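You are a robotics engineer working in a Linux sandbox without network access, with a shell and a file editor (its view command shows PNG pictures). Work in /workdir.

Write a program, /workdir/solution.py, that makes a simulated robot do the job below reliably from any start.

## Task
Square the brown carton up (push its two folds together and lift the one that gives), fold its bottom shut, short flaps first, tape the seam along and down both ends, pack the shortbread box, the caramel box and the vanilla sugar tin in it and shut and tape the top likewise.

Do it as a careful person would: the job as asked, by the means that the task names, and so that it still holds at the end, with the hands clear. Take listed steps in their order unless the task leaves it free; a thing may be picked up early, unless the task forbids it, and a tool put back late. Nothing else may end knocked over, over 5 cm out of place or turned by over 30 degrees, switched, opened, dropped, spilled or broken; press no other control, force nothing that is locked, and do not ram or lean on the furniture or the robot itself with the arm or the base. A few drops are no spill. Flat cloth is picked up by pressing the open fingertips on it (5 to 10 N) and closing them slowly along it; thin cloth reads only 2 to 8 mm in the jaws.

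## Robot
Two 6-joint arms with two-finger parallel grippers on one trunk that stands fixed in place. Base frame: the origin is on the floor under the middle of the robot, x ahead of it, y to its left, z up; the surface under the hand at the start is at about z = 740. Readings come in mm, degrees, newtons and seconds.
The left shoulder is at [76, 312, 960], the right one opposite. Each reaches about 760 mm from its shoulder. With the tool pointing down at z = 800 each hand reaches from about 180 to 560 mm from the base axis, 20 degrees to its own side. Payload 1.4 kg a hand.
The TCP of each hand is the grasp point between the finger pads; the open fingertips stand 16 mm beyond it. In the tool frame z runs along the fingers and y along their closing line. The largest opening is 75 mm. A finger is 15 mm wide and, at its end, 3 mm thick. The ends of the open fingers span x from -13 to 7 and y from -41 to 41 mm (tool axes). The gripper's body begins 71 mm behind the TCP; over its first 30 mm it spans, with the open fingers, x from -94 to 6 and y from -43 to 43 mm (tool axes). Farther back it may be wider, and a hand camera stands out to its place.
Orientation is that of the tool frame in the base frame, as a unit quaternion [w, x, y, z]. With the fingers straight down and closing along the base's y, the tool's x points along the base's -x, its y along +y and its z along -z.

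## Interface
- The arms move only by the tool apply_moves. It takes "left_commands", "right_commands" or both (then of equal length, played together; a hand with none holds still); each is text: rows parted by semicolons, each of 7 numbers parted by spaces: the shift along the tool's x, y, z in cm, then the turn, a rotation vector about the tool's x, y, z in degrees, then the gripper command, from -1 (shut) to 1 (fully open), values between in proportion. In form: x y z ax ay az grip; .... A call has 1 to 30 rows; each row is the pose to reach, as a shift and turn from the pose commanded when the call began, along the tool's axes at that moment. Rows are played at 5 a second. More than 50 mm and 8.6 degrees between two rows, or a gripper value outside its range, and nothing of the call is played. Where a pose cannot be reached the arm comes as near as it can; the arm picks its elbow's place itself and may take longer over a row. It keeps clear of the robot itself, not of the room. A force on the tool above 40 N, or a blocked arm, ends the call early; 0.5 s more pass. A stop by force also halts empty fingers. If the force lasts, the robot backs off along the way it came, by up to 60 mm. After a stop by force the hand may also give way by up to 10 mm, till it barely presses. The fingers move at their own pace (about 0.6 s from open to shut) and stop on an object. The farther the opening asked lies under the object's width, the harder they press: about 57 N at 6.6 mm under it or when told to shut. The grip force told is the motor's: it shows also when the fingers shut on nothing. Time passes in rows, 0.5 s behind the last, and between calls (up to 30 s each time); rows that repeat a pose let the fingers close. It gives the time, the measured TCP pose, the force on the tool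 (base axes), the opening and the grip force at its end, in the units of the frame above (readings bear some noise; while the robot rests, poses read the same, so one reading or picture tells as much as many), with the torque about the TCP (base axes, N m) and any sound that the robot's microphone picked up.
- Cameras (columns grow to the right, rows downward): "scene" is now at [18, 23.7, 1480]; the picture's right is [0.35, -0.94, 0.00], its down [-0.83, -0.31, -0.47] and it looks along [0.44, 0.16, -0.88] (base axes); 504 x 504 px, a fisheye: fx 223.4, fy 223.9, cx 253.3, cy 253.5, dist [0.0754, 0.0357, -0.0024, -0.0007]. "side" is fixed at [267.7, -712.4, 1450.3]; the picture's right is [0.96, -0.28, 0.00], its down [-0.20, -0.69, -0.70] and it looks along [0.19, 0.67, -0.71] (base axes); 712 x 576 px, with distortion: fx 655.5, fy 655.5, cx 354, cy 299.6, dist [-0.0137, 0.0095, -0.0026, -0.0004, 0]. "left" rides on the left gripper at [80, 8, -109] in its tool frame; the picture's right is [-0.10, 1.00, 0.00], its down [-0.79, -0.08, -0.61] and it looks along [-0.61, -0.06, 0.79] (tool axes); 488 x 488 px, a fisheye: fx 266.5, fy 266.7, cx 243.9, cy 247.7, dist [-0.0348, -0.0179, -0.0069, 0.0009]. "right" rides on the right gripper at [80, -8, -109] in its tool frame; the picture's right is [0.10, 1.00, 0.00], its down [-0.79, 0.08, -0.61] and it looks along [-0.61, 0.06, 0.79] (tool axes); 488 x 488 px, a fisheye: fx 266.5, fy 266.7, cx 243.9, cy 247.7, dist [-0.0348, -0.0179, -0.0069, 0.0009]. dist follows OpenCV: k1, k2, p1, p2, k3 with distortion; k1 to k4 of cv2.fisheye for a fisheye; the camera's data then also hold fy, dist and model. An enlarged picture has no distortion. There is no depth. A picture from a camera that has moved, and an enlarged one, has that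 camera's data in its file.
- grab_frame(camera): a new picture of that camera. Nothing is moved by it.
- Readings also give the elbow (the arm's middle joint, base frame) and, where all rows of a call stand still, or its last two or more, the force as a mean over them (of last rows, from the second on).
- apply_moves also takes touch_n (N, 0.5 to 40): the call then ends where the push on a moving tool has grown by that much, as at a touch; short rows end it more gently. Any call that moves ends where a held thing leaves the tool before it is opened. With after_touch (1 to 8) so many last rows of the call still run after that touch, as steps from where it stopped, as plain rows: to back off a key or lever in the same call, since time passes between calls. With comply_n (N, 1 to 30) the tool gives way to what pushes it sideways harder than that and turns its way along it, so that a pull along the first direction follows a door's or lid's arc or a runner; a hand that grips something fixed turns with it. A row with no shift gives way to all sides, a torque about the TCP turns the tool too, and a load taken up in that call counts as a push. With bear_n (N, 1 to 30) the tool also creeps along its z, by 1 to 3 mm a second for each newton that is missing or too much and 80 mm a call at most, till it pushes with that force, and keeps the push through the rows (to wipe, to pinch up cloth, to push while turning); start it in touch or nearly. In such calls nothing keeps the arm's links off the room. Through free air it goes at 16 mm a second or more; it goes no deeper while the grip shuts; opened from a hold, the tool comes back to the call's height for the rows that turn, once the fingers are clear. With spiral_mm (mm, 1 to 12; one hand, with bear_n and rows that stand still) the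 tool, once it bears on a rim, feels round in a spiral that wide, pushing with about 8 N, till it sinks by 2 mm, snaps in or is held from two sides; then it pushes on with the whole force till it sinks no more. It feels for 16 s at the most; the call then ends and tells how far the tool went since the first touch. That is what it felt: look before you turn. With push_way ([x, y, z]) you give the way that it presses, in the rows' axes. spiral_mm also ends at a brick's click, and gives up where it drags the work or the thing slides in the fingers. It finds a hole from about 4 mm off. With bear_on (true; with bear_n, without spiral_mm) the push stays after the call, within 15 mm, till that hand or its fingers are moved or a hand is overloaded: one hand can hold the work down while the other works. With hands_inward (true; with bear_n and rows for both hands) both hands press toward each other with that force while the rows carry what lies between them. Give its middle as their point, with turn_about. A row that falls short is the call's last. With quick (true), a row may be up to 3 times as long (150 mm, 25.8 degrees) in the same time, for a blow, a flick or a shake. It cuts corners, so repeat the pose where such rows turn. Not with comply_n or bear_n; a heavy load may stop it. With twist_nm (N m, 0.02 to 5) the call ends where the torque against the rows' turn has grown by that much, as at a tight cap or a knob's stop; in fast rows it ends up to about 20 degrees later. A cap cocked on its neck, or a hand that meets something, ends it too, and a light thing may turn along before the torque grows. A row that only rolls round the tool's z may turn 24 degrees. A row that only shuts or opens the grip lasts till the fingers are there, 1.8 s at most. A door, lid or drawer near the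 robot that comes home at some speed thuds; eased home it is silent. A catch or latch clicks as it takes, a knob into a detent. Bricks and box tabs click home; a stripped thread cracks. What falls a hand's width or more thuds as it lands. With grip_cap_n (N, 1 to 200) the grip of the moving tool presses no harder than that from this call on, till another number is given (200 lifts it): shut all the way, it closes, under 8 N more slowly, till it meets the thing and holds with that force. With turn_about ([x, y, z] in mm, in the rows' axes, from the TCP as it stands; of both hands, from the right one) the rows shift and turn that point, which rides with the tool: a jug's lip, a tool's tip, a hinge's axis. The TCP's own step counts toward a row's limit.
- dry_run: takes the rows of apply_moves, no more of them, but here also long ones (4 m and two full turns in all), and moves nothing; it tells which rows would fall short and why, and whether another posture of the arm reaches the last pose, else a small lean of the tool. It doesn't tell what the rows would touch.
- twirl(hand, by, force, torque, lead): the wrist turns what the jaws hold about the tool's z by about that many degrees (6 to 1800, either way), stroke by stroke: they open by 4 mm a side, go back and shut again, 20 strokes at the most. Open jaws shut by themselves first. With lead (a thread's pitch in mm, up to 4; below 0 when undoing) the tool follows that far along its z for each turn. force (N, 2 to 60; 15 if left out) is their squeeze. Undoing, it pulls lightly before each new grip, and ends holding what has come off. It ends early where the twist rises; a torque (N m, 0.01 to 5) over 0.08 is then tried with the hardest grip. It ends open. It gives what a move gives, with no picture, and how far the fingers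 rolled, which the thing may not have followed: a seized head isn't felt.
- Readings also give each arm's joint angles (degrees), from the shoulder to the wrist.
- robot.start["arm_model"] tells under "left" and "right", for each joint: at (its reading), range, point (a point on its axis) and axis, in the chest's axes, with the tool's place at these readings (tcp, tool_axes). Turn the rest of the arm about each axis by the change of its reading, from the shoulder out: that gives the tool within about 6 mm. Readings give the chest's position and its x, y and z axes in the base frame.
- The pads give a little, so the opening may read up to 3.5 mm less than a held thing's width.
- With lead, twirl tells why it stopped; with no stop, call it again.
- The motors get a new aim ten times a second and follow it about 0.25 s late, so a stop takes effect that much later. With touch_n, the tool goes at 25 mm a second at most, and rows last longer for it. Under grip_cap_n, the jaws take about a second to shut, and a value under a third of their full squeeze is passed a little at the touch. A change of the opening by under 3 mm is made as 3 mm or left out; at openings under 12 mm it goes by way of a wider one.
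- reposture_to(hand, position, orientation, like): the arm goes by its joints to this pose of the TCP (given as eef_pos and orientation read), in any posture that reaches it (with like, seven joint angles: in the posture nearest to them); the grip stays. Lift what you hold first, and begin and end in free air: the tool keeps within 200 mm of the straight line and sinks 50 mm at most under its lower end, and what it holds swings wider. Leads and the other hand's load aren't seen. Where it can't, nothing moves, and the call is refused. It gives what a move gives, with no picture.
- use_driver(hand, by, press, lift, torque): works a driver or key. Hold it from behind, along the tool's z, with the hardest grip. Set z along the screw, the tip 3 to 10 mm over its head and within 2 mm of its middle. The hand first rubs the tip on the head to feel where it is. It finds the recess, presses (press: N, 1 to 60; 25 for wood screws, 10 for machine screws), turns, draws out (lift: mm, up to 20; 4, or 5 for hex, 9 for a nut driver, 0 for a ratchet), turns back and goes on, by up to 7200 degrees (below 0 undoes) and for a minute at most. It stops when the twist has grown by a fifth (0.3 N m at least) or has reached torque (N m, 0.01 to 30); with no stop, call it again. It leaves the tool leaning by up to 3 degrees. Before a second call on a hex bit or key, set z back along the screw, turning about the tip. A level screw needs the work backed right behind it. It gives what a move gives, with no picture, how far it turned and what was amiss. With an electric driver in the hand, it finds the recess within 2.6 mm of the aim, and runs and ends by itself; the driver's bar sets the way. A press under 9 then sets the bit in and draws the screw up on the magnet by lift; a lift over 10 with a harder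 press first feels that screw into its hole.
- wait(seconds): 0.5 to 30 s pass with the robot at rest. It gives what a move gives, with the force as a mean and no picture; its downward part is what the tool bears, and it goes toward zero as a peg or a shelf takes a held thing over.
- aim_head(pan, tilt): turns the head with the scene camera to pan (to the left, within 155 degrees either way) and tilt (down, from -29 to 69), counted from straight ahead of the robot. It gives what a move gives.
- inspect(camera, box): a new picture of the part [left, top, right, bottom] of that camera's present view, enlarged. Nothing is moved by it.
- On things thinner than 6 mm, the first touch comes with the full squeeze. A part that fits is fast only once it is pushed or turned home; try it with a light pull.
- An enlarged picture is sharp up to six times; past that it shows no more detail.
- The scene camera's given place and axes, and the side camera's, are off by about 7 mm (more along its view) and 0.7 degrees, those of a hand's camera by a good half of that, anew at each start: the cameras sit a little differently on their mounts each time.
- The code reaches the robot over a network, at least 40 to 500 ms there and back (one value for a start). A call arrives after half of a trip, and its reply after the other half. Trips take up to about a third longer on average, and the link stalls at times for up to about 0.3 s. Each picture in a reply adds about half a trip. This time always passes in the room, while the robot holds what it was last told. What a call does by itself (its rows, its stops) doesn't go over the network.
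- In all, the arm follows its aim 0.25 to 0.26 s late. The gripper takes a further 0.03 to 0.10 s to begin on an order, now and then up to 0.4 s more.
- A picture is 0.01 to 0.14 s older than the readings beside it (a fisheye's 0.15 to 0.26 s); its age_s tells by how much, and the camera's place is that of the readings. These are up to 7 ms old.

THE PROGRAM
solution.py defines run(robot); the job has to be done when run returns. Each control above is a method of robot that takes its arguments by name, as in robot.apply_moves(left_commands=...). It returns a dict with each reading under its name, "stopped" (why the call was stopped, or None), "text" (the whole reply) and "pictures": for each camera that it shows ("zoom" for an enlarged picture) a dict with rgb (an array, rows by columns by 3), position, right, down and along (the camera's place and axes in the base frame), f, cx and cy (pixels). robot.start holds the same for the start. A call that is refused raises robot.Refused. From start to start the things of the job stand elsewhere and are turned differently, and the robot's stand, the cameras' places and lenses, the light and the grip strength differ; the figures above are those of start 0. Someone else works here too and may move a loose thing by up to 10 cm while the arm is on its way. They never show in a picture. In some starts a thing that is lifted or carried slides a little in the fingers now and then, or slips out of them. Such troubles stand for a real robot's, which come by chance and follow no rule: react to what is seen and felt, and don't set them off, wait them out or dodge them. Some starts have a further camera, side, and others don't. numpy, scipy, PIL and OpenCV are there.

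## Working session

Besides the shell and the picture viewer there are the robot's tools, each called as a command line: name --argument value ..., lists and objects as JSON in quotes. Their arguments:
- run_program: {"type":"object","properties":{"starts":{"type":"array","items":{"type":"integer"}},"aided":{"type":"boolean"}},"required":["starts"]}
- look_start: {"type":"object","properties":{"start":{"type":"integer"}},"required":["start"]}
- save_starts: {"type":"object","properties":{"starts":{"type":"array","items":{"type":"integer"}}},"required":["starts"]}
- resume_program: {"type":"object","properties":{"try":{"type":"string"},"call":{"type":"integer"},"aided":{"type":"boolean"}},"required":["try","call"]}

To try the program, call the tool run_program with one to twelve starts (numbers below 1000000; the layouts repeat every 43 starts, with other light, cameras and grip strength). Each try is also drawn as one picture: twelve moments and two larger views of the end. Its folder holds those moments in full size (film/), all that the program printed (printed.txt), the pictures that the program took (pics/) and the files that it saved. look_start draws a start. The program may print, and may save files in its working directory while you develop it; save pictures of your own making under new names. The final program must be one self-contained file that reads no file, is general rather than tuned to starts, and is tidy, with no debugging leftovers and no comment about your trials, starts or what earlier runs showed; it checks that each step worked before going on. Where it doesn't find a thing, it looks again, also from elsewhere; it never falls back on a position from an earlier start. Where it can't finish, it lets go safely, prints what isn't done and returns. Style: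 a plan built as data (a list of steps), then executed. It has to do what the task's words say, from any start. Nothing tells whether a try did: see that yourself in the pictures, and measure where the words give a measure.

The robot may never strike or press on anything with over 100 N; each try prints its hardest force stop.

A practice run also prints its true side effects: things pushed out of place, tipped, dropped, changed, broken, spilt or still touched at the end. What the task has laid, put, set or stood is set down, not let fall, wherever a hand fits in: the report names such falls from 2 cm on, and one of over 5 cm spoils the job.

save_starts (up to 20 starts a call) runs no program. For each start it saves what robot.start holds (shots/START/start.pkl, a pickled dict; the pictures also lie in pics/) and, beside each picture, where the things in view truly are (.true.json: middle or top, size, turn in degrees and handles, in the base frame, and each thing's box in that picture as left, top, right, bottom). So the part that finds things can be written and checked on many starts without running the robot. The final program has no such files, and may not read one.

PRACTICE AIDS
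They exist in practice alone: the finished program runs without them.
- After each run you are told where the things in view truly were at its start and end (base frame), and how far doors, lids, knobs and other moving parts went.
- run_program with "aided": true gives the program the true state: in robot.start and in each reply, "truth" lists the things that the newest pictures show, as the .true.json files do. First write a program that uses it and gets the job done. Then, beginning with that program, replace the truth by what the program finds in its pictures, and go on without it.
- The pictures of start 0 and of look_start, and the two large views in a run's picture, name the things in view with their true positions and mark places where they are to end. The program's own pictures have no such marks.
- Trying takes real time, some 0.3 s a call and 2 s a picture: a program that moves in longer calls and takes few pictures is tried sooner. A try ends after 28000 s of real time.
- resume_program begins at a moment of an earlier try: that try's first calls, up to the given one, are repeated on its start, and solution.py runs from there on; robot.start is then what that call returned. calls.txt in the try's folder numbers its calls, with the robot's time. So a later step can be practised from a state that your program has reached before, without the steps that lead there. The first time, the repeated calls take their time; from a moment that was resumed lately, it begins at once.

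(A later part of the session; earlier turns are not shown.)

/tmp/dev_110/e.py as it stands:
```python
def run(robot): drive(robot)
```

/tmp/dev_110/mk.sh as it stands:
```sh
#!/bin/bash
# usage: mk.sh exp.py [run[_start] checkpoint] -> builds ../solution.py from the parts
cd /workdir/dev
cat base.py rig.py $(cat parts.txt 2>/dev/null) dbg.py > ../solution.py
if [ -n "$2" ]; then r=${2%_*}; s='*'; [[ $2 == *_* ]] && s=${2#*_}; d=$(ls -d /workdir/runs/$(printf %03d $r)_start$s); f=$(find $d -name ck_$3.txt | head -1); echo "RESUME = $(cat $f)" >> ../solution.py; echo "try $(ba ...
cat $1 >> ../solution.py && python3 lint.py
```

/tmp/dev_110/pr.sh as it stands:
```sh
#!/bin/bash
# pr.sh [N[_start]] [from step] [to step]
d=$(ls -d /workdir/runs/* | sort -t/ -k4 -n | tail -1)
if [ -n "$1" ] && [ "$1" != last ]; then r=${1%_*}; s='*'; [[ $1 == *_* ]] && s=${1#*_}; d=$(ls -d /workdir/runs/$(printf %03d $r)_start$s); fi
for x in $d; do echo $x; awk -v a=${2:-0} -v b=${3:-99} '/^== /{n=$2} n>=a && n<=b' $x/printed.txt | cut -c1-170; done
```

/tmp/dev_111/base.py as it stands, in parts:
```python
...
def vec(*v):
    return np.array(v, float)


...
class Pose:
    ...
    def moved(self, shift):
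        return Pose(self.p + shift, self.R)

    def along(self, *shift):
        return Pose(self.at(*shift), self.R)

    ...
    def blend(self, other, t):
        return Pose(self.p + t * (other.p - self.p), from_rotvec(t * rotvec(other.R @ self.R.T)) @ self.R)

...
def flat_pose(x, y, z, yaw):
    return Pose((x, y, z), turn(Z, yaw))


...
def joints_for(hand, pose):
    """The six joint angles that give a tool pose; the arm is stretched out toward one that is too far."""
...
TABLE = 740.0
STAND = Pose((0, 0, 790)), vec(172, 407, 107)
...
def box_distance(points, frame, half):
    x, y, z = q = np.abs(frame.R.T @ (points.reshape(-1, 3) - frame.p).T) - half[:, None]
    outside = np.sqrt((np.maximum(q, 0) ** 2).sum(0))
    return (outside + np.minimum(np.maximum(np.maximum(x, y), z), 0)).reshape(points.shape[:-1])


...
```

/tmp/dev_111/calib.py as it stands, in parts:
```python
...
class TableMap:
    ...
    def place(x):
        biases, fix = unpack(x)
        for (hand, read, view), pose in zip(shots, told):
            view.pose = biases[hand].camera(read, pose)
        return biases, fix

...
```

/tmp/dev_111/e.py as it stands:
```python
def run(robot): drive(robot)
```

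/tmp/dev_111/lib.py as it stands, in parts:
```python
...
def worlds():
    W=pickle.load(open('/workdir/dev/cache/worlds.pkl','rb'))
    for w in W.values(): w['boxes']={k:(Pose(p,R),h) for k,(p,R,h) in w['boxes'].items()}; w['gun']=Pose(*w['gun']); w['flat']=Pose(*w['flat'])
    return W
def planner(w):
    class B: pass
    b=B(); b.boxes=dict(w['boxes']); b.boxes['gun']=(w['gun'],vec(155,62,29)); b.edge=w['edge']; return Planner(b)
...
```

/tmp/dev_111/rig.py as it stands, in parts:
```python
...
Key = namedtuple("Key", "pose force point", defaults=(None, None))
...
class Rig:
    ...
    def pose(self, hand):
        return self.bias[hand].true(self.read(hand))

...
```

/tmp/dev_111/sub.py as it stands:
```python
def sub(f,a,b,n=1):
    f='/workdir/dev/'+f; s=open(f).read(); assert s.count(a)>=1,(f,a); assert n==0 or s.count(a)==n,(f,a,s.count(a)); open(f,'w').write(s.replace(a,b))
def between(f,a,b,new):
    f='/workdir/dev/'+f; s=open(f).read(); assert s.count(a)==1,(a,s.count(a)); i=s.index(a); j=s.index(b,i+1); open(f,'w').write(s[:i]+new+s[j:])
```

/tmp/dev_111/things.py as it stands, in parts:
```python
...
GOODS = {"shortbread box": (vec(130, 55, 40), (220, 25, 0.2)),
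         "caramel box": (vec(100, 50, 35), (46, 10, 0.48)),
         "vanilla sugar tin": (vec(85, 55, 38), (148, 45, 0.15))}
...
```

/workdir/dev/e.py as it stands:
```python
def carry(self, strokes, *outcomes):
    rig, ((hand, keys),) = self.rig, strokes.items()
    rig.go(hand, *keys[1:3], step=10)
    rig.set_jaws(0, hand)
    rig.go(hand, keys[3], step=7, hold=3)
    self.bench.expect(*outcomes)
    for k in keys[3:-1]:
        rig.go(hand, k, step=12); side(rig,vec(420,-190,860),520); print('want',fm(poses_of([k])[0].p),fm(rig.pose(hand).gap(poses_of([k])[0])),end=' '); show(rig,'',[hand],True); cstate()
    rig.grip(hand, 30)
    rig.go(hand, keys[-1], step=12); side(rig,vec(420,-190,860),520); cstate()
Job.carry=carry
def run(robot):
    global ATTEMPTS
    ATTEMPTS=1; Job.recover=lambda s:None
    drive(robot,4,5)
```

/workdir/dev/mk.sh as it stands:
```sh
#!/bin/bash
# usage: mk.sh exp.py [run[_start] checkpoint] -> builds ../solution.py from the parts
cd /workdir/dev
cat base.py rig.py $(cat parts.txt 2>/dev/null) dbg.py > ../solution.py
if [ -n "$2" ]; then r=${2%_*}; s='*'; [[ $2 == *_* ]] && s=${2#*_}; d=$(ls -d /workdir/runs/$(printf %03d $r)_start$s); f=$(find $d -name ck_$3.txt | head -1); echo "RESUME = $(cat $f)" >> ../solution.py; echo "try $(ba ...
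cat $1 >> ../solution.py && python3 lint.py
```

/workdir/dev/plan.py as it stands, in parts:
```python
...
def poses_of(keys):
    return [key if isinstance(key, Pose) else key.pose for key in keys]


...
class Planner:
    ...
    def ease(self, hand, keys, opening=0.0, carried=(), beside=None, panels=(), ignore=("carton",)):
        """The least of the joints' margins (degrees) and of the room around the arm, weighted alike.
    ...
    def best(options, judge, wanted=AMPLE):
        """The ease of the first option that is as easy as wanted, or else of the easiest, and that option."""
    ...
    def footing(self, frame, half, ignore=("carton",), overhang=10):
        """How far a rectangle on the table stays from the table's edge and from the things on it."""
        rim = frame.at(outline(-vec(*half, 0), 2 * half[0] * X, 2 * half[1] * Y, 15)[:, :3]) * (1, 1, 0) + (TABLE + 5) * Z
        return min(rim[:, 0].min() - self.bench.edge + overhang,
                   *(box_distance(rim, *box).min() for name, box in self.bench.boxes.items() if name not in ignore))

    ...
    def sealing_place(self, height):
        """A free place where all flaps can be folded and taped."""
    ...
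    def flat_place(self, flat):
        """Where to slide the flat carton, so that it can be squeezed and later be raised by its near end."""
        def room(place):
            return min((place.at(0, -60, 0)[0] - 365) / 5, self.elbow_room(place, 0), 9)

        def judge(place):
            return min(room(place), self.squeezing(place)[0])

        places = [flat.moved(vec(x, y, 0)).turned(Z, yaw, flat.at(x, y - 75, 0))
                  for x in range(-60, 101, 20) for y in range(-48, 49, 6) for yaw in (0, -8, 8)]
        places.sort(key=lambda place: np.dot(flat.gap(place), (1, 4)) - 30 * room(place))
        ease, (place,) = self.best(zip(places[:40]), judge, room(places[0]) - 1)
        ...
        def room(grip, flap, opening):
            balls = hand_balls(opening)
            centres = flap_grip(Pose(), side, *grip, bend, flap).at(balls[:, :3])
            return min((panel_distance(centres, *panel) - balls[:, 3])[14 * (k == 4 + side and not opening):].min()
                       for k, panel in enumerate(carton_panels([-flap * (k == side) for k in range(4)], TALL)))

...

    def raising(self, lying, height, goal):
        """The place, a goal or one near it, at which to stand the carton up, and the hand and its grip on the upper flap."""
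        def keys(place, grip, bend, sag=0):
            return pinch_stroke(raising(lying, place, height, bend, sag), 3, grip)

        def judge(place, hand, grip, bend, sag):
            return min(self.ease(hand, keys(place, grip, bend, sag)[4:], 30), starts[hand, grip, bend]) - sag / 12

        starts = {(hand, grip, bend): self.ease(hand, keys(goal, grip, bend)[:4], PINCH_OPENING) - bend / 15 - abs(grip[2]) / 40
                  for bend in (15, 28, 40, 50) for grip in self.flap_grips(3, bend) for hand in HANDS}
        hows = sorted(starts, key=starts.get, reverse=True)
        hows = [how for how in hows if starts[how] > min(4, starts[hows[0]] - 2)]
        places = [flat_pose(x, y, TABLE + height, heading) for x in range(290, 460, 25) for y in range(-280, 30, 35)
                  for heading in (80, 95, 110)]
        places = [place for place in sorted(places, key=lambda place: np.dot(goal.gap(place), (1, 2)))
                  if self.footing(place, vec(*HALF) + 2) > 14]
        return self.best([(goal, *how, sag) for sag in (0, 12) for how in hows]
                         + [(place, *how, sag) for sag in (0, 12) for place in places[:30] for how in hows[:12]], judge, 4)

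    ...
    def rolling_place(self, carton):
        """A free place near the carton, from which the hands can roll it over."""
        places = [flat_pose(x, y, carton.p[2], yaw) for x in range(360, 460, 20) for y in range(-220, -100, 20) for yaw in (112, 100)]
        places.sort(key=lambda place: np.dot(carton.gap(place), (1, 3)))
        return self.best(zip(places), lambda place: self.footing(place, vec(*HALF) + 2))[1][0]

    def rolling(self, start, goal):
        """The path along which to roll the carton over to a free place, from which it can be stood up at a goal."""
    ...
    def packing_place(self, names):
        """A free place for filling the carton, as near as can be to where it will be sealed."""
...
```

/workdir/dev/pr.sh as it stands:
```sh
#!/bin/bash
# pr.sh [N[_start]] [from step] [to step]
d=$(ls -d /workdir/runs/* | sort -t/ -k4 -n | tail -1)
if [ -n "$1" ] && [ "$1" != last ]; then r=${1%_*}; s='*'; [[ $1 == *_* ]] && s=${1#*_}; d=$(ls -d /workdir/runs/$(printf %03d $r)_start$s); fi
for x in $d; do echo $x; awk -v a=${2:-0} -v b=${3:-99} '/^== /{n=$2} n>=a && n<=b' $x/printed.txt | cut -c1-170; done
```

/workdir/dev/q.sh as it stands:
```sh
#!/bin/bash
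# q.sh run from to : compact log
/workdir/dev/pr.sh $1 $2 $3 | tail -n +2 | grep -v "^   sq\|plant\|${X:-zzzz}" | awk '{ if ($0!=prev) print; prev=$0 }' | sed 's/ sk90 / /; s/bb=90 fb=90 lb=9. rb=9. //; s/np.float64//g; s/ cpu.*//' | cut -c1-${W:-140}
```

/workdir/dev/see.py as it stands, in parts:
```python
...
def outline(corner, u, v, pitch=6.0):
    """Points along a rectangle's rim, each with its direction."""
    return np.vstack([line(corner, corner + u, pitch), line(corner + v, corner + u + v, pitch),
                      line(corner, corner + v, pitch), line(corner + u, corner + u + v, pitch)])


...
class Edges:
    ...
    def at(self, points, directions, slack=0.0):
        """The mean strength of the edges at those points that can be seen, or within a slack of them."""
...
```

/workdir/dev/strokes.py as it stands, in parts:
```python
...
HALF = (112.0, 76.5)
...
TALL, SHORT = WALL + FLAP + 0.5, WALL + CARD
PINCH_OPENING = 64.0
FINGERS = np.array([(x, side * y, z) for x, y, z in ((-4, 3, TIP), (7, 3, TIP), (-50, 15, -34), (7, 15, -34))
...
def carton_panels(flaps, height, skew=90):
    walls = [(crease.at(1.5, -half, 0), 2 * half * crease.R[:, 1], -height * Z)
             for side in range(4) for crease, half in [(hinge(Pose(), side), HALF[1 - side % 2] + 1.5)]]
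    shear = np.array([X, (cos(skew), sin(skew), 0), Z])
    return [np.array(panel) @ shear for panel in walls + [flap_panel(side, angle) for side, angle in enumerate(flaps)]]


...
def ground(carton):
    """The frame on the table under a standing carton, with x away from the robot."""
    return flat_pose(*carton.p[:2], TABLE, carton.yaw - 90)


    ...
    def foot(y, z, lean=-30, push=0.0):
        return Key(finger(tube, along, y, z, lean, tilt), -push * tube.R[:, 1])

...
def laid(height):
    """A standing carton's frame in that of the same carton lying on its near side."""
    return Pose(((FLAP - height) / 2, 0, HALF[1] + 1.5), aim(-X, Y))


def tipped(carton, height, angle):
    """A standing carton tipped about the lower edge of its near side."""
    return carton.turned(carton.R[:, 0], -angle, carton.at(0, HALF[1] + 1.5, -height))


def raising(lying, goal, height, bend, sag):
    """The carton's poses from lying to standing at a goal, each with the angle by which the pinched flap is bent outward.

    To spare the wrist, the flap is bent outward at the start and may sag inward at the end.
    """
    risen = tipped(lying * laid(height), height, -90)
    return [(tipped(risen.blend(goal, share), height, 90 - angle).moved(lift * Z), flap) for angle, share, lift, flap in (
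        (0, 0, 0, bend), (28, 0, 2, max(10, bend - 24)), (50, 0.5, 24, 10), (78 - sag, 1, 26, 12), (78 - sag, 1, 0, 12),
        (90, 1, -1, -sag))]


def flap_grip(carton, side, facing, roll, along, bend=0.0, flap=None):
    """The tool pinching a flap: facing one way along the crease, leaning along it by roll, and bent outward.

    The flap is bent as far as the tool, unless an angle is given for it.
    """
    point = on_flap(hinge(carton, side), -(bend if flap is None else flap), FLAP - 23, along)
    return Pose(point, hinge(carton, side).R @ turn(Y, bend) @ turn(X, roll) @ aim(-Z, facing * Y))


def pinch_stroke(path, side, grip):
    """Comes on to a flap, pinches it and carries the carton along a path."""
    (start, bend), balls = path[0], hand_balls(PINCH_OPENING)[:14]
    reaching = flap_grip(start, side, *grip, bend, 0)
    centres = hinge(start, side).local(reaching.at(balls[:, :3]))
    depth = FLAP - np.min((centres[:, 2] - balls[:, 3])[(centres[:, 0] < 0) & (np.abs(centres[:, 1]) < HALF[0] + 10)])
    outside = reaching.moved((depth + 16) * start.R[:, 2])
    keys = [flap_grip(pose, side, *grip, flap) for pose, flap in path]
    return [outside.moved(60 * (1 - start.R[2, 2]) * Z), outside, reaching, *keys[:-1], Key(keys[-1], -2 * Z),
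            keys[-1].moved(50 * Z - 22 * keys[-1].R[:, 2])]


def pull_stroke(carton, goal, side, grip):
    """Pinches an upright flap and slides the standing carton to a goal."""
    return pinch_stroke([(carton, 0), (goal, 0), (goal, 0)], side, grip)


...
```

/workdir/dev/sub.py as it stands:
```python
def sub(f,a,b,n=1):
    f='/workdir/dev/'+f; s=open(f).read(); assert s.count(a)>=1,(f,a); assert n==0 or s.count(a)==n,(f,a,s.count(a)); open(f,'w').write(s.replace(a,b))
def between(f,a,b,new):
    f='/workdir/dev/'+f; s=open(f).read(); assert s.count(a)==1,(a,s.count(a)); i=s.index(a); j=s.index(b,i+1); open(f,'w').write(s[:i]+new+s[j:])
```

View /tmp/a.png

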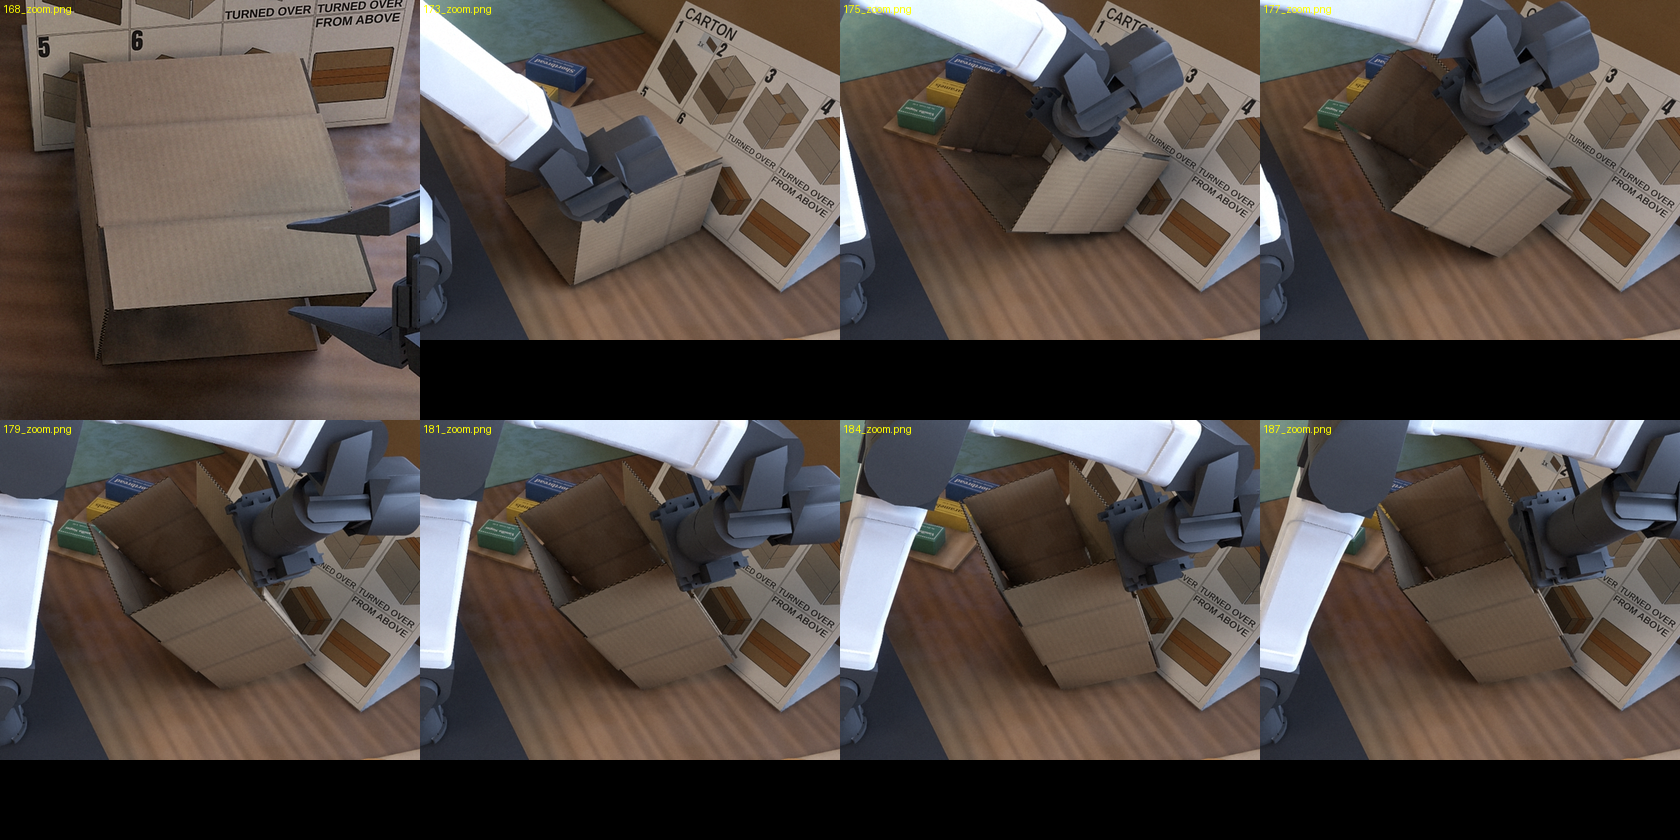

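```bash
cd /workdir/dev; cat > ed.py <<'E'
from sub import *
between('strokes.py','def raising(','def flap_grip(','''def raising(lying, goal, height, bend, sag):
    """From lying to standing at a goal: rows of the carton's pose, the pinched flap's outward bend and the push down on it.

    The carton hangs with its foot nearly under the fingers; it is carried so, set down and then turned about its foot.
    To spare the wrist, the flap is bent outward at the start and may sag inward at the end.
    """
    risen, top = tipped(lying * laid(height), height, -90), math.degrees(math.atan2(height + PINCH_RADIUS, 2 * HALF[1]))
    return [(tipped(risen.blend(goal, share), height, 90 - angle).moved(lift * Z), flap, push)
            for angle, share, lift, flap, push in (
                (0, 0, 0, bend, 0), (top / 2, 0, 2, max(12, bend - 24), 0), (top - 7, 1, 14, 20, 0), (top - 6, 1, 0, 20, 1),
                (top + 6, 1, 0, 14, 2.5), (top / 2 + 47, 1, 0, 6 - sag / 2, 2), (90, 1, -1, -sag, 2))]


''')
sub('strokes.py','PINCH_OPENING = 64.0','PINCH_OPENING, PINCH_RADIUS = 64.0, 52.0')
sub('strokes.py','FLAP - 23, along','PINCH_RADIUS, along')
sub('strokes.py','(start, bend), balls = path[0]','(start, bend, _), balls = path[0]')
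sub('strokes.py','''    keys = [flap_grip(pose, side, *grip, flap) for pose, flap in path]
    return [outside.moved(60 * (1 - start.R[2, 2]) * Z), outside, reaching, *keys[:-1], Key(keys[-1], -2 * Z),
            keys[-1].moved(50 * Z - 22 * keys[-1].R[:, 2])]''','''    keys = [Key(flap_grip(pose, side, *grip, flap), -push * Z) for pose, flap, push in path]
    return [outside.moved(60 * (1 - start.R[2, 2]) * Z), outside, reaching, *keys,
            keys[-1].pose.moved(50 * Z - 22 * keys[-1].pose.R[:, 2])]''')
sub('strokes.py','[(carton, 0), (goal, 0), (goal, 0)]','[(carton, 0, 0), (goal, 0, 0), (goal, 0, 2)]')
sub('plan.py','''        def judge(place, hand, grip, bend, sag):
            return min(self.ease(hand, keys(place, grip, bend, sag)[4:], 30), starts[hand, grip, bend]) - sag / 12

''','''        def room(place):
            rims = np.vstack([outline(*panel, 25) for panel in carton_panels((0,) * 4, height)])[:, :3]
            swept = np.vstack([row[0].at(rims) for row in raising(lying, place, height, 0, 0)[2:]])
            return min(box_distance(swept, *box).min() for box in (STAND, self.bench.boxes["leaflet"]))

        def judge(place, hand, grip, bend, sag):
            return min(self.ease(hand, keys(place, grip, bend, sag)[4:], 30), starts[hand, grip, bend]) - sag / 12

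''')
sub('plan.py','''                  if self.footing(place, vec(*HALF) + 2) > 14]
        return self.best([(goal, *how, sag) for sag in (0, 12) for how in hows]
''','''                  if self.footing(place, vec(*HALF) + 2) > 14 and room(place) > 2]
        return self.best([(goal, *how, sag) for sag in (0, 12) for how in hows if room(goal) > 2]
''')
E
python3 ed.py; sed -i 's/for sag in (0, 12) for how in hows if room(goal) > 2\]/for sag in (0, 12) for how in hows] * (room(goal) > 2)/' plan.py; sed -i 's/\* (room(goal) > 2)$/* int(room(goal) > 2)/' plan.py
cat > t.py <<'E'
from lib import *
L={0:(433,-158,-4),2:(371,-193,-4),14:(381,-93,-13),4:(504,-177,9),13:(502,-168,4),9:(379,-158,4),1:(507,-100,-9),5:(456,-108,5),6:(470,-171,8),7:(426,-104,-6),16:(498,-170,0)}
for s,w in worlds().items():
    P=planner(w); lying=flat_pose(*L[s][:2],TABLE,L[s][2]); goal=P.sealing_place(TALL); t=time.time()
    e,(place,*how)=P.raising(lying,TALL,goal); print(s,'TALL %.1f'%e,goal.p[:2].round(),place.p[:2].round(),round(place.yaw),how,'%.0fs'%(time.time()-t),end='  ')
    for k in GOODS: P.bench.boxes.setdefault(k,None)
    start=P.rolling_place(goal); P.bench.boxes['carton']=(start.along(0,0,-TALL/2),vec(114,78,TALL/2)); pk=P.packing_place(list(GOODS)); t=time.time()
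    e,(pl,follow)=P.rolling(ground(start),pk); e2,(place,*how)=P.raising(pl,SHORT,pk)
    print('| roll %.1f'%e,pl.p[:2].round(),round(pl.yaw),follow,'SHORT %.1f'%e2,pk.p[:2].round(),round(pk.yaw),place.p[:2].round(),round(place.yaw),how,'%.0fs'%(time.time()-t),flush=True)
E
python3 t.py
```

```text
0 TALL 11.8 [ 450. -150.] [ 450. -150.] 130 ['left', (1, -50, 20.0), 40, 0] 1s  | roll 9.3 [ 420. -170.] 12 65 SHORT 12.6 [ 465. -150.] 130 [ 465. -150.] 130 ['left', (1, -50, 20.0), 28, 0] 2s
1 TALL 12.6 [ 450. -150.] [ 450. -150.] 130 ['left', (1, -50, 20.0), 28, 0] 1s  | roll 11.4 [ 420. -140.] 12 65 SHORT 12.6 [ 465. -150.] 130 [ 465. -150.] 130 ['left', (1, -50, 20.0), 28, 0] 6s
2 TALL -0.9 [ 450. -170.] [ 450. -170.] 130 ['right', (-1, -30, 30.0), 50, 12] 1s  | roll 12.0 [ 420. -170.] 12 65 SHORT 11.7 [ 475. -190.] 111 [ 475. -190.] 111 ['left', (1, -60, 24.0), 40, 0] 2s
4 TALL 12.6 [ 450. -150.] [ 450. -150.] 130 ['left', (1, -50, 20.0), 28, 0] 1s  | roll 9.3 [ 420. -170.] 12 65 SHORT 12.6 [ 490. -180.] 130 [ 490. -180.] 130 ['left', (1, -50, 20.0), 28, 0] 1s
5 TALL 12.6 [ 450. -150.] [ 450. -150.] 130 ['left', (1, -50, 20.0), 28, 0] 1s  | roll 13.4 [ 420. -170.] 12 65 SHORT 12.6 [ 465. -150.] 130 [ 465. -150.] 130 ['left', (1, -50, 20.0), 28, 0] 1s
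6 TALL 12.6 [ 450. -150.] [ 450. -150.] 130 ['left', (1, -50, 20.0), 28, 0] 1s  | roll 9.3 [ 420. -170.] 12 65 SHORT 8.7 [ 465. -210.] 130 [ 465. -210.] 130 ['right', (-1, -20, 8.0), 28, 0] 1s
7 TALL 11.6 [ 450. -150.] [ 450. -150.] 130 ['left', (1, -70, 28.0), 40, 0] 1s  | roll 12.9 [ 420. -170.] 12 65 SHORT 12.6 [ 465. -150.] 130 [ 465. -150.] 130 ['left', (1, -50, 20.0), 28, 0] 2s
9 TALL 6.1 [ 360. -230.] [ 390. -175.] 95 ['right', (1, 40, -40.0), 50, 12] 1s  | roll 10.0 [ 395. -170.] 12 65 SHORT 11.2 [ 375. -230.] 122 [ 415. -245.] 95 ['right', (-1, -10, 4.0), 40, 12] 2s
13 TALL 12.6 [ 450. -150.] [ 450. -150.] 130 ['left', (1, -50, 20.0), 28, 0] 1s  | roll 7.7 [ 420. -170.] 12 65 SHORT 4.7 [ 490. -210.] 130 [ 490. -210.] 130 ['right', (-1, -20, 8.0), 28, 0] 1s
14 TALL 11.0 [ 450. -150.] [ 450. -150.] 130 ['left', (1, -70, 28.0), 50, 0] 1s  | roll 8.4 [ 370. -140.] 12 65 SHORT 11.0 [ 465. -150.] 130 [ 465. -150.] 130 ['left', (1, -50, 20.0), 50, 0] 6s
16 TALL 12.6 [ 450. -150.] [ 450. -150.] 130 ['left', (1, -50, 20.0), 28, 0] 1s  | roll 9.3 [ 420. -170.] 12 65 SHORT 12.6 [ 465. -150.] 130 [ 465. -150.] 130 ['left', (1, -50, 20.0), 28, 0] 2s
```

```bash
cd /workdir/dev; grep -n "room(goal)" -B22 -A2 plan.py | cut -c1-170; cat > t.py <<'E'
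from lib import *
w=worlds()[2]; P=planner(w); lying=flat_pose(371,-193,TABLE,-4); goal=P.sealing_place(TALL)
for place in (goal,flat_pose(440,-210,TABLE+TALL,110),flat_pose(415,-245,TABLE+TALL,95)):
  for sag in (0,12):
    keys=pinch_stroke(raising(lying,place,TALL,50,sag),3,(-1,-30,30.))
    print([round(P.ease('right',[k],30),1) for k in keys])
for k in keys: print(joints_for('right',poses_of([k])[0]).round())
E
python3 t.py
```

```text
216-
217-    def raising(self, lying, height, goal):
218-        """The place, a goal or one near it, at which to stand the carton up, and the hand and its grip on the upper flap."""
219-        def keys(place, grip, bend, sag=0):
220-            return pinch_stroke(raising(lying, place, height, bend, sag), 3, grip)
221-
222-        def room(place):
223-            rims = np.vstack([outline(*panel, 25) for panel in carton_panels((0,) * 4, height)])[:, :3]
224-            swept = np.vstack([row[0].at(rims) for row in raising(lying, place, height, 0, 0)[2:]])
225-            return min(box_distance(swept, *box).min() for box in (STAND, self.bench.boxes["leaflet"]))
226-
227-        def judge(place, hand, grip, bend, sag):
228-            return min(self.ease(hand, keys(place, grip, bend, sag)[4:], 30), starts[hand, grip, bend]) - sag / 12
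229-
230-        starts = {(hand, grip, bend): self.ease(hand, keys(goal, grip, bend)[:4], PINCH_OPENING) - bend / 15 - abs(grip[2]) / 40
231-                  for bend in (15, 28, 40, 50) for grip in self.flap_grips(3, bend) for hand in HANDS}
232-        hows = sorted(starts, key=starts.get, reverse=True)
233-        hows = [how for how in hows if starts[how] > min(4, starts[hows[0]] - 2)]
234-        places = [flat_pose(x, y, TABLE + height, heading) for x in range(290, 460, 25) for y in range(-280, 30, 35)
235-                  for heading in (80, 95, 110)]
236-        places = [place for place in sorted(places, key=lambda place: np.dot(goal.gap(place), (1, 2)))
237-                  if self.footing(place, vec(*HALF) + 2) > 14 and room(place) > 2]
238:        return self.best([(goal, *how, sag) for sag in (0, 12) for how in hows] * int(room(goal) > 2)
239-                         + [(place, *how, sag) for sag in (0, 12) for place in places[:30] for how in hows[:12]], judge, 4)
240-
[np.float64(10.9), np.float64(12.5), 15.0, 15.0, np.float64(14.2), 15.0, 15.0, 15.0, 15.0, np.float64(7.8), -50.0]
[np.float64(10.9), np.float64(12.5), 15.0, 15.0, np.float64(14.2), 15.0, 15.0, 15.0, 15.0, 15.0, np.float64(13.7)]
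[np.float64(10.9), np.float64(12.5), 15.0, 15.0, np.float64(14.2), 15.0, 15.0, 15.0, np.float64(10.2), -50.0, -50.0]
[np.float64(10.9), np.float64(12.5), 15.0, 15.0, np.float64(14.2), 15.0, 15.0, 15.0, 15.0, 15.0, -50.0]
[np.float64(10.9), np.float64(12.5), 15.0, 15.0, np.float64(14.2), np.float64(6.5), np.float64(9.2), np.float64(6.8), np.float64(3.2), -50.0, -50.0]
[np.float64(10.9), np.float64(12.5), 15.0, 15.0, np.float64(14.2), np.float64(6.5), np.float64(9.2), np.float64(6.8), np.float64(11.1), np.float64(10.5), -50.0]
[ 67.  16. 111.  77. 134.   2.]
[ 67.  23. 117.  64. 134.   2.]
[ 63.  23. 116.  61. 135.  -4.]
[ 59.  19. 110.  67. 136.  -8.]
[ 45.  23.  86.  74. 135. -30.]
[ 43.   3. 100.  82. 126. -44.]
[ 43.   5. 102.  79. 125. -45.]
[ 36.  17.  87.  81. 122. -54.]
[ 32.  25.  80.  77. 123. -58.]
[ 29.  39.  66.  77. 122. -62.]
[ 30.  43.  43.  97. 122. -61.]
```

```bash
cd /workdir/dev; sed -i 's/ side(rig,vec(420,-190,860),520);//g' e.py; ./mk.sh e.py 111_9 4
```

```text
try 111_start9 call 133
built
```

resume_program --try "111_start9" --call 133 --aided true

```text
start 9: the program ran to its end; ended at 319 s after 15 calls; force stops 0; side effects: none; picture: runs/113_start9/film.png
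truly, at the start (base frame, mm): brown carton middle [302.0, -102.0, 742.0], turned -77.0 degrees; shortbread box middle [515.0, 267.0, 769.0], turned 124.0 degrees; brown carton inside top [259.0, -112.0, 818.0], turned -77.0 degrees; caramel box middle [429.0, 205.0, 766.0], turned 128.0 degrees; vanilla sugar tin middle [337.0, 152.0, 768.0], turned 133.0 degrees; brown carton left wall middle [294.0, -68.0, 748.0], turned to 2.0 degrees (shut 90.0, open 0.0); brown carton left top flap middle [377.0, -48.0, 748.0], turned to 0.0 degrees (shut 90.0, open 0.0); brown carton front top flap middle [389.0, -81.0, 742.0], turned to 0.0 degrees (shut 90.0, open 0.0); sweets board middle [429.0, 205.0, 744.0], turned 128.0 degrees; brown carton left bottom flap middle [212.0, -87.0, 748.0], turned to 0.0 degrees (shut 90.0, open 0.0); brown carton front bottom flap middle [216.0, -122.0, 742.0], turned to 0.0 degrees (shut 90.0, open 0.0); brown carton back wall middle [337.0, -248.0, 751.0], turned to 178.0 degrees (shut 90.0, open 0.0); brown carton back top flap middle [423.0, -227.0, 751.0], turned to 0.0 degrees (shut 90.0, open 0.0); brown carton back bottom flap middle [250.0, -268.0, 751.0], turned to 0.0 degrees (shut 90.0, open 0.0); brown carton right wall middle [345.0, -282.0, 744.0], turned to 2.0 degrees (shut 90.0, open 0.0); brown carton right top flap middle [427.0, -262.0, 744.0], turned to -0.0 degrees (shut 90.0, open 0.0)
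truly, at the end (base frame, mm): brown carton middle [301.0, -143.0, 866.0], turned -102.0 degrees; shortbread box middle [515.0, 267.0, 769.0], turned 124.0 degrees; brown carton inside top [376.0, -159.0, 911.0], turned -102.0 degrees; caramel box middle [429.0, 205.0, 766.0], turned 128.0 degrees; vanilla sugar tin middle [337.0, 152.0, 768.0], turned 133.0 degrees; brown carton right bottom flap middle [355.0, -262.0, 951.0], turned to 0.9 degrees (shut 90.0, open 0.0); brown carton right wall middle [355.0, -262.0, 866.0], turned to 94.6 degrees (shut 90.0, open 0.0); brown carton front bottom flap middle [301.0, -143.0, 955.0], turned to 0.1 degrees (shut 90.0, open 0.0); brown carton right top flap middle [355.0, -263.0, 782.0], turned to -1.3 degrees (shut 90.0, open 0.0); brown carton back bottom flap middle [464.0, -164.0, 954.0], turned to -16.7 degrees (shut 90.0, open 0.0); brown carton back wall middle [454.0, -162.0, 866.0], turned to 85.4 degrees (shut 90.0, open 0.0); red tape gun middle [414.0, -553.0, 778.0], turned -7.0 degrees; brown carton front top flap middle [302.0, -143.0, 778.0], turned to 1.4 degrees (shut 90.0, open 0.0); tape board middle [425.0, -557.0, 744.0], turned -102.0 degrees; sweets board middle [429.0, 205.0, 744.0], turned 128.0 degrees; brown carton back top flap middle [454.0, -162.0, 778.0], turned to -0.1 degrees (shut 90.0, open 0.0)
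truly, parts that move: brown carton left wall turns from 90 (shut) to 0 (open) degrees: 2 at the start, 2 to 100.8 on the way, 94.6 at the end; brown carton left top flap turns from 90 (shut) to 0 (open) degrees: 0 at the start, 0 to 1.2 on the way, 1.1 at the end; brown carton front top flap turns from 90 (shut) to 0 (open) degrees: 0 at the start, 0 to 1.4 on the way, 1.4 at the end; brown carton left bottom flap turns from 90 (shut) to 0 (open) degrees: 0 at the start, 0 to 0 on the way, -0 at the end; brown carton front bottom flap turns from 90 (shut) to 0 (open) degrees: 0 at the start, 0 to 0.2 on the way, 0.1 at the end; brown carton back wall turns from 90 (shut) to 0 (open) degrees: 178 at the start, 79.2 to 178 on the way, 85.4 at the end; brown carton back top flap turns from 90 (shut) to 0 (open) degrees: 0 at the start, -0.1 to 0 on the way, -0.1 at the end; brown carton back bottom flap turns from 90 (shut) to 0 (open) degrees: 0 at the start, -41.2 to 0 on the way, -16.7 at the end
== 4 stand it bottom up [0] call 133 t 283 cpu 0
  plan sealing_place [360.0 -230.0 916.5 | x -0.64 0.77 0.00]
  plan raising ('6', ([390.0 -175.0 916.5 | x -0.09 1.00 0.00], 'right', (1, 40, -40.0), 50, 12))
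  see carton (379 -158 4) sc 0.50 sk90 lying err (-1.2 2.1 -0.2)
want (297 -203 934) (12 6)         R(311 -191 936) F(1 -1 1) o2.9 <> c(396 -161 744) y-85 t2 bb=-41 lw=90 
   <> mid(398 -160 820) head 95 roll 0 ang 2 lw 90
want (394 -196 1004) (4 2)         R(400 -184 997) F(-1 -1 0) o2.6 <> c(409 -158 792) y-86 t27 bb=-26 lw=89 
   <> mid(444 -156 861) head 94 roll 0 ang 27 lw 89
want (299 -223 1037) (3 1)         R(304 -211 1023) F(0 1 -1) o2.6 <> c(252 -185 826) y-85 t44 bb=-25 lw=87 
   <> mid(306 -184 882) head 95 roll 0 ang 44 lw 87
want (304 -223 1023) (7 2)         R(309 -211 1019) F(-1 0 4) o2.6 <> c(251 -184 825) y-85 t46 bb=-22 lw=86 
   <> mid(306 -184 878) head 95 roll 0 ang 46 lw 86
want (358 -218 1019) (11 2)         R(362 -207 1018) F(-1 -1 8) o2.6 <> c(270 -183 842) y-85 t58 bb=-16 lw=86 
   <> mid(336 -182 882) head 95 roll 0 ang 59 lw 86
want (406 -214 1001) (28 4)         R(399 -200 1015) F(-0 -0 17) o3.1 <> c(290 -180 853) y-89 t65 bb=-15 lw=93 
   <> mid(360 -176 885) head 91 roll 2 ang 65 lw 93
want (459 -209 966) (48 7)         R(451 -193 1002) F(0 -1 21) o5.2 <> c(316 -182 865) y-93 t76 bb=-14 rb=3 lw=101 
   <> mid(390 -172 884) head 87 roll 4 ang 76 lw 101
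   <> mid(378 -152 866) head 78 roll 0 ang 90 lw 95
  see carton (377 -152 79) sc 0.30 sk94  err (-0.5 0.0 0.6)
   flaps (4, -2, 2, -14) 94
FINISHED
```

```bash
cd /workdir/dev; cat > ed.py <<'E'
from sub import *
sub('strokes.py','''(top - 7, 1, 14, 20, 0), (top - 6, 1, 0, 20, 1),
                (top + 6, 1, 0, 14, 2.5), (top / 2 + 47, 1, 0, 6 - sag / 2, 2), (90, 1, -1, -sag, 2))]''','''(top - 11, 1, 18, 24, 0), (top - 10, 1, 5, 24, 1),
                (top + 6, 1, 7, 14, 2.5), (top / 2 + 47, 1, 6, 6 - sag / 2, 2), (90, 1, 1, -sag, 2))]''')
E
python3 ed.py; ./pr.sh 111_13 | sed -n '/^== 23/,$p' | cut -c1-150 | head -60
```

```text
== 23 tape the top along and down both ends [0] call 639 t 1813 cpu 86
  plan taping ('12', (15, (50, 0), (180, 60, -55)))
  plan taping ('12', (15, (50, 0), (180, 60, -55)))
  see tape gun (469 -538 31) sc 0.75  err (-2.4 2.9 -0.3)
  plan parking ('15', ([468.6 -538.1 778.0 | x 0.86 0.51 0.00],))
  see tape gun (471 -542 31) sc 0.71  err (-0.5 -1.2 -0.3)
  plan taping ('12', (15, (50, 0), (180, 60, -55)))
  see carton (466 -161 131) sc 0.42 sk90  err (2.8 0.1 0.3)
  plan taping ('12', (15, (50, 0), (180, 60, -55)))
  see carton (466 -161 131) sc 0.45 sk90  err (2.8 0.1 0.3)
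hold    L(410 -100 845) F(-1 1 14) o24.8
 <> c(521 -111 792) y-49 t90 bb=90 fb=90 lb=90 rb=90 bt=90 ft=90 lt=90 rt=90 lw=90 
   at (83 2 1)
    grip 0.79 moved (2 2)
   ! 661 heard: rip, snap, rip, rip
   roll (-123, -5, 105, 5, 0) rsrr roller(-119 3 -11) slant 106 F(-6 -0 -5)
   roll (-55, 16, 80, 1, 7) rr roller(-48 1 14) slant 81 F(-1 0 4)
    grip 0.78 moved (0 0)
   roll (95, 16, 38, 1, 7) rrrrrrr roller(96 2 13) slant 39 F(-2 1 3)
    grip 0.82 moved (0 0)
   roll (123, 6, 38, 0, 2)  roller(127 5 -6) slant 39 F(-1 2 -3)
   roll (123, -8, 38, -7, 0) r roller(120 3 -6) slant 37 F(7 0 -2)
   ! 676 heard: rip, snap, rip
   roll (123, -58, 38, -7, 1) rsr roller(120 7 -59) slant 37 F(7 1 -2)
   ! 677 heard: rip, rip, snap
   roll (123, -58, 57, -5, 0) rrs roller(122 -5 -51) slant 56 F(6 -0 -3)
   roll (160, 40, 55, 0, 0)  roller(157 -1 39) slant 54 F(-0 0 -6)
    grip 0.79 moved (1 0)
  see carton (466 -161 131) sc 0.43 sk90  err (2.8 0.1 0.3)
   orange [0.35, 0.64, 0.32]
   orange [0.49, 1.26, 0.47]
   orange [0.18, 0.92, 0.16]
== 24 put the tape gun back [0] call 695 t 1985 cpu 90
  see tape gun (468 -539 31) sc 0.74  err (-1.6 3.3 0.3)
  see tape gun (473 -536 29) sc 0.67  err (2.7 5.9 -1.3)
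    grip 0.22 moved (14 9)
  see tape gun (499 -516 9) sc 0.72  err (-1.6 4.9 0.5)
== 25 take the hands clear [0] call 712 t 2017 cpu 91
FINISHED
```

```bash
cd /workdir/dev; W=150 X='plan' ./q.sh 111_13 15 22 | cut -c1-150 | head -90
```

```text
== 15 pack the caramel box [0] call 405 t 1123
  goods caram [(0.78)] (533 159 766 -60) (535 159 766 121)
   picking 15 (-1, -15, 0, 0)
   refind 0.74 top 0.94 (536 158 -59) (535 159 766 121)
picked  L(534 159 792) F(-0 -0 -3) o49.7
   !stop 415 stopped in row 4 (left hand): the held thing left the tool; the comman
        L(577 197 829) F(4 -0 -0) R(292 -390 984) F(1 0 -0) o65.9 <> c(537 -174 792) y-50 t90 ft=-4 lw=88 
   ! 415 stopped in row 4 (left hand): the held thing left the tool; the commanded pose is now the measured one
TROUBLE the left arm was stopped on its way @ ['pack', 'relay', 'set_down', 'travel']
 <> c(537 -174 792) y-50 t90 ft=-4 lw=88 
  see carton (480 -223 130) sc 0.49  err (0.8 2.0 0.1)
== 15 pack the caramel box [1] call 424 t 1161
  see carton (480 -223 130) sc 0.50  err (0.2 2.0 0.1)
   inside 0.00
  goods caram [(0.79), (0.39), (0.0)] (540 164 766 -54) (541 164 766 126)
   picking 15 (-1, -15, 0, 0)
   refind 0.75 top 0.93 (542 163 -54) (541 164 766 126)
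picked  L(539 167 791) F(-1 -0 -1) o49.7
down    L(367 -1 756) F(0 -0 4) o49.7
   refind 0.79 top 0.96 (373 -2 0) (370 -3 757 180)
picked  R(371 -4 784) F(-2 -2 -2) o49.7
  see carton (481 -224 130) sc 0.49  err (1.4 1.4 0.1)
down    R(511 -205 763) F(-0 -0 3) o49.7
   inside 0.19
  see carton (485 -219 130) sc 0.40  err (1.1 2.1 0.0)
== 16 pack the vanilla sugar tin [0] call 463 t 1258
  goods vanil [(0.49)] (438 121 768 -55) (437 118 768 125)
   picking 15 (-1, 0, 0, 0)
   refind 0.58 top 0.85 (441 116 -55) (437 118 768 125)
picked  L(432 127 795) F(-1 0 -2) o54.7
down    L(345 1 758) F(-0 -1 3) o54.7
   refind 0.65 top 0.72 (356 1 -0) (352 0 759 -180)
picked  R(346 -1 787) F(-1 1 -2) o54.7
   !stop 486 stopped in row 10 (right hand): the held thing left the tool; the comm
        L(202 561 982) F(-0 0 0) R(436 12 1066) F(-2 -1 -2) o7.6 <> c(541 -169 792) y-50 t90 ft=-6 lw=88 
   ! 486 stopped in row 10 (right hand): the held thing left the tool; the commanded pose is now the measured one
TROUBLE the right arm was stopped on its way @ ['pack', 'approach', 'go_there', 'travel']
 <> c(541 -169 792) y-50 t90 ft=-6 lw=88 
  see carton (485 -219 130) sc 0.45  err (0.5 2.1 0.0)
== 16 pack the vanilla sugar tin [1] call 495 t 1330
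  see carton (485 -219 130) sc 0.45  err (1.1 2.1 0.0)
   inside 0.00
  goods vanil [(0.49), (0.38), (0.3)] (422 95 768 55) (422 91 768 -124)
   picking 15 (1, 0, 0, 0)
   refind 0.64 top 0.83 (423 92 56) (422 91 768 -124)
picked  L(428 105 794) F(0 0 -2) o54.7
down    L(341 0 755) F(-0 1 3) o54.7
   refind 0.65 top 0.72 (356 1 -1) (352 0 759 0)
picked  R(342 -1 787) F(1 -0 -2) o54.7
  see carton (485 -219 130) sc 0.43  err (1.1 2.1 0.0)
down    R(468 -233 808) F(-0 -0 6) o54.7
   inside 0.16
  see carton (486 -220 129) sc 0.40  err (2.3 0.9 -0.2)
== 17 fold the top's left short flap [0] call 533 t 1418
  see carton (485 -219 129) sc 0.50  err (1.1 1.5 -0.2)
folded  R(457 -160 810) F(-1 1 6) <> c(541 -169 792) y-50 t90 ft=-6 lt=124 lw=88 
  see carton (485 -219 130) sc 0.38  err (0.5 2.3 0.1)
   rest (74, 0, 4, -2) 90
 <> c(541 -169 792) y-50 t90 ft=-6 lt=69 lw=88 
== 18 fold the top's right short flap [0] call 542 t 1444
  see carton (485 -219 130) sc 0.42  err (1.1 2.3 0.1)
folded  R(514 -276 810) F(2 -1 7) <> c(541 -169 792) y-50 t90 ft=-6 lt=95 rt=120 lw=87 
  see carton (485 -219 130) sc 0.35  err (1.1 2.3 0.1)
   rest (74, 0, 70, -2) 90
 <> c(541 -169 792) y-50 t90 ft=-6 lt=69 rt=66 lw=87 
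== 19 pinch the top's left short flap level [0] call 551 t 1471
  see carton (485 -219 130) sc 0.45  err (1.1 2.3 0.1)
level   R(403 -148 842) F(-1 0 2) <> c(541 -169 792) y-50 t90 ft=-6 lt=89 rt=66 lw=87 
deep    R(406 -151 815) F(-0 1 4) o55.8 <> c(541 -169 792) y-50 t90 ft=-6 lt=129 rt=66 lw=87 
   d 29 gf 15        R(408 -153 812) F(1 -1 5) o33.1 <> c(539 -167 792) y-51 t90 ft=-6 lt=132 rt=66 lw=88 
   d 32 gf 16        R(408 -153 812) F(0 -1 5) o33.1 <> c(539 -167 792) y-51 t90 ft=-6 lt=132 rt=66 lw=88 
   d 32 gf 15        R(408 -153 812) F(0 -1 6) o33.1 <> c(539 -167 792) y-51 t90 ft=-6 lt=132 rt=66 lw=88 
  see carton (483 -217 129) sc 0.38  err (1.5 1.4 0.1)
   rest (85, 0, 70, -2) 90
 <> c(539 -167 792) y-51 t90 ft=-6 lt=80 rt=66 lw=88 
== 20 pinch the top's right short flap level [0] call 563 t 1509
  see carton (482 -216 129) sc 0.38  err (0.9 2.0 0.3)
level   R(533 -308 838) F(-2 1 2) <> c(539 -167 792) y-51 t90 ft=-6 lt=80 rt=93 lw=88 
deep    R(530 -306 808) F(1 0 4) o56.2 <> c(539 -167 792) y-51 t90 ft=-6 lt=80 rt=128 lw=88 
   d 36 gf 15        R(527 -304 804) F(0 -0 3) o42.5 <> c(539 -168 792) y-51 t90 ft=-6 lt=80 rt=132 lw=88 
   d 40 gf 15        R(527 -304 804) F(-0 0 3) o42.5 <> c(539 -168 792) y-51 t90 ft=-6 lt=80 rt=132 lw=88 
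   d 40 gf 15        R(527 -304 804) F(-0 -0 4) o42.5 <> c(539 -168 792) y-51 t90 ft=-6 lt=80 rt=132 lw=88 
  see carton (483 -217 129) sc 0.39  err (1.2 1.1 -0.3)
   rest (85, 0, 85, -2) 90
 <> c(539 -168 792) y-51 t90 ft=-6 lt=80 rt=80 lw=88 
== 21 fold the top's near long flap [0] call 575 t 1547
  see carton (483 -217 129) sc 0.44  err (1.2 1.7 -0.0)
   !stop 581 stopped (right hand): the force on the tool passed its limit at 40 N (
        L(202 561 982) F(0 0 0) R(483 -269 851) F(-0 0 4) <> c(544 -169 792) y-50 t90 bt=83 ft=-6 lt=89 rt=89 lw=90 
folded  R(483 -269 851) F(-0 0 4) <> c(544 -169 792) y-50 t90 bt=83 ft=-6 lt=89 rt=89 lw=90 
```

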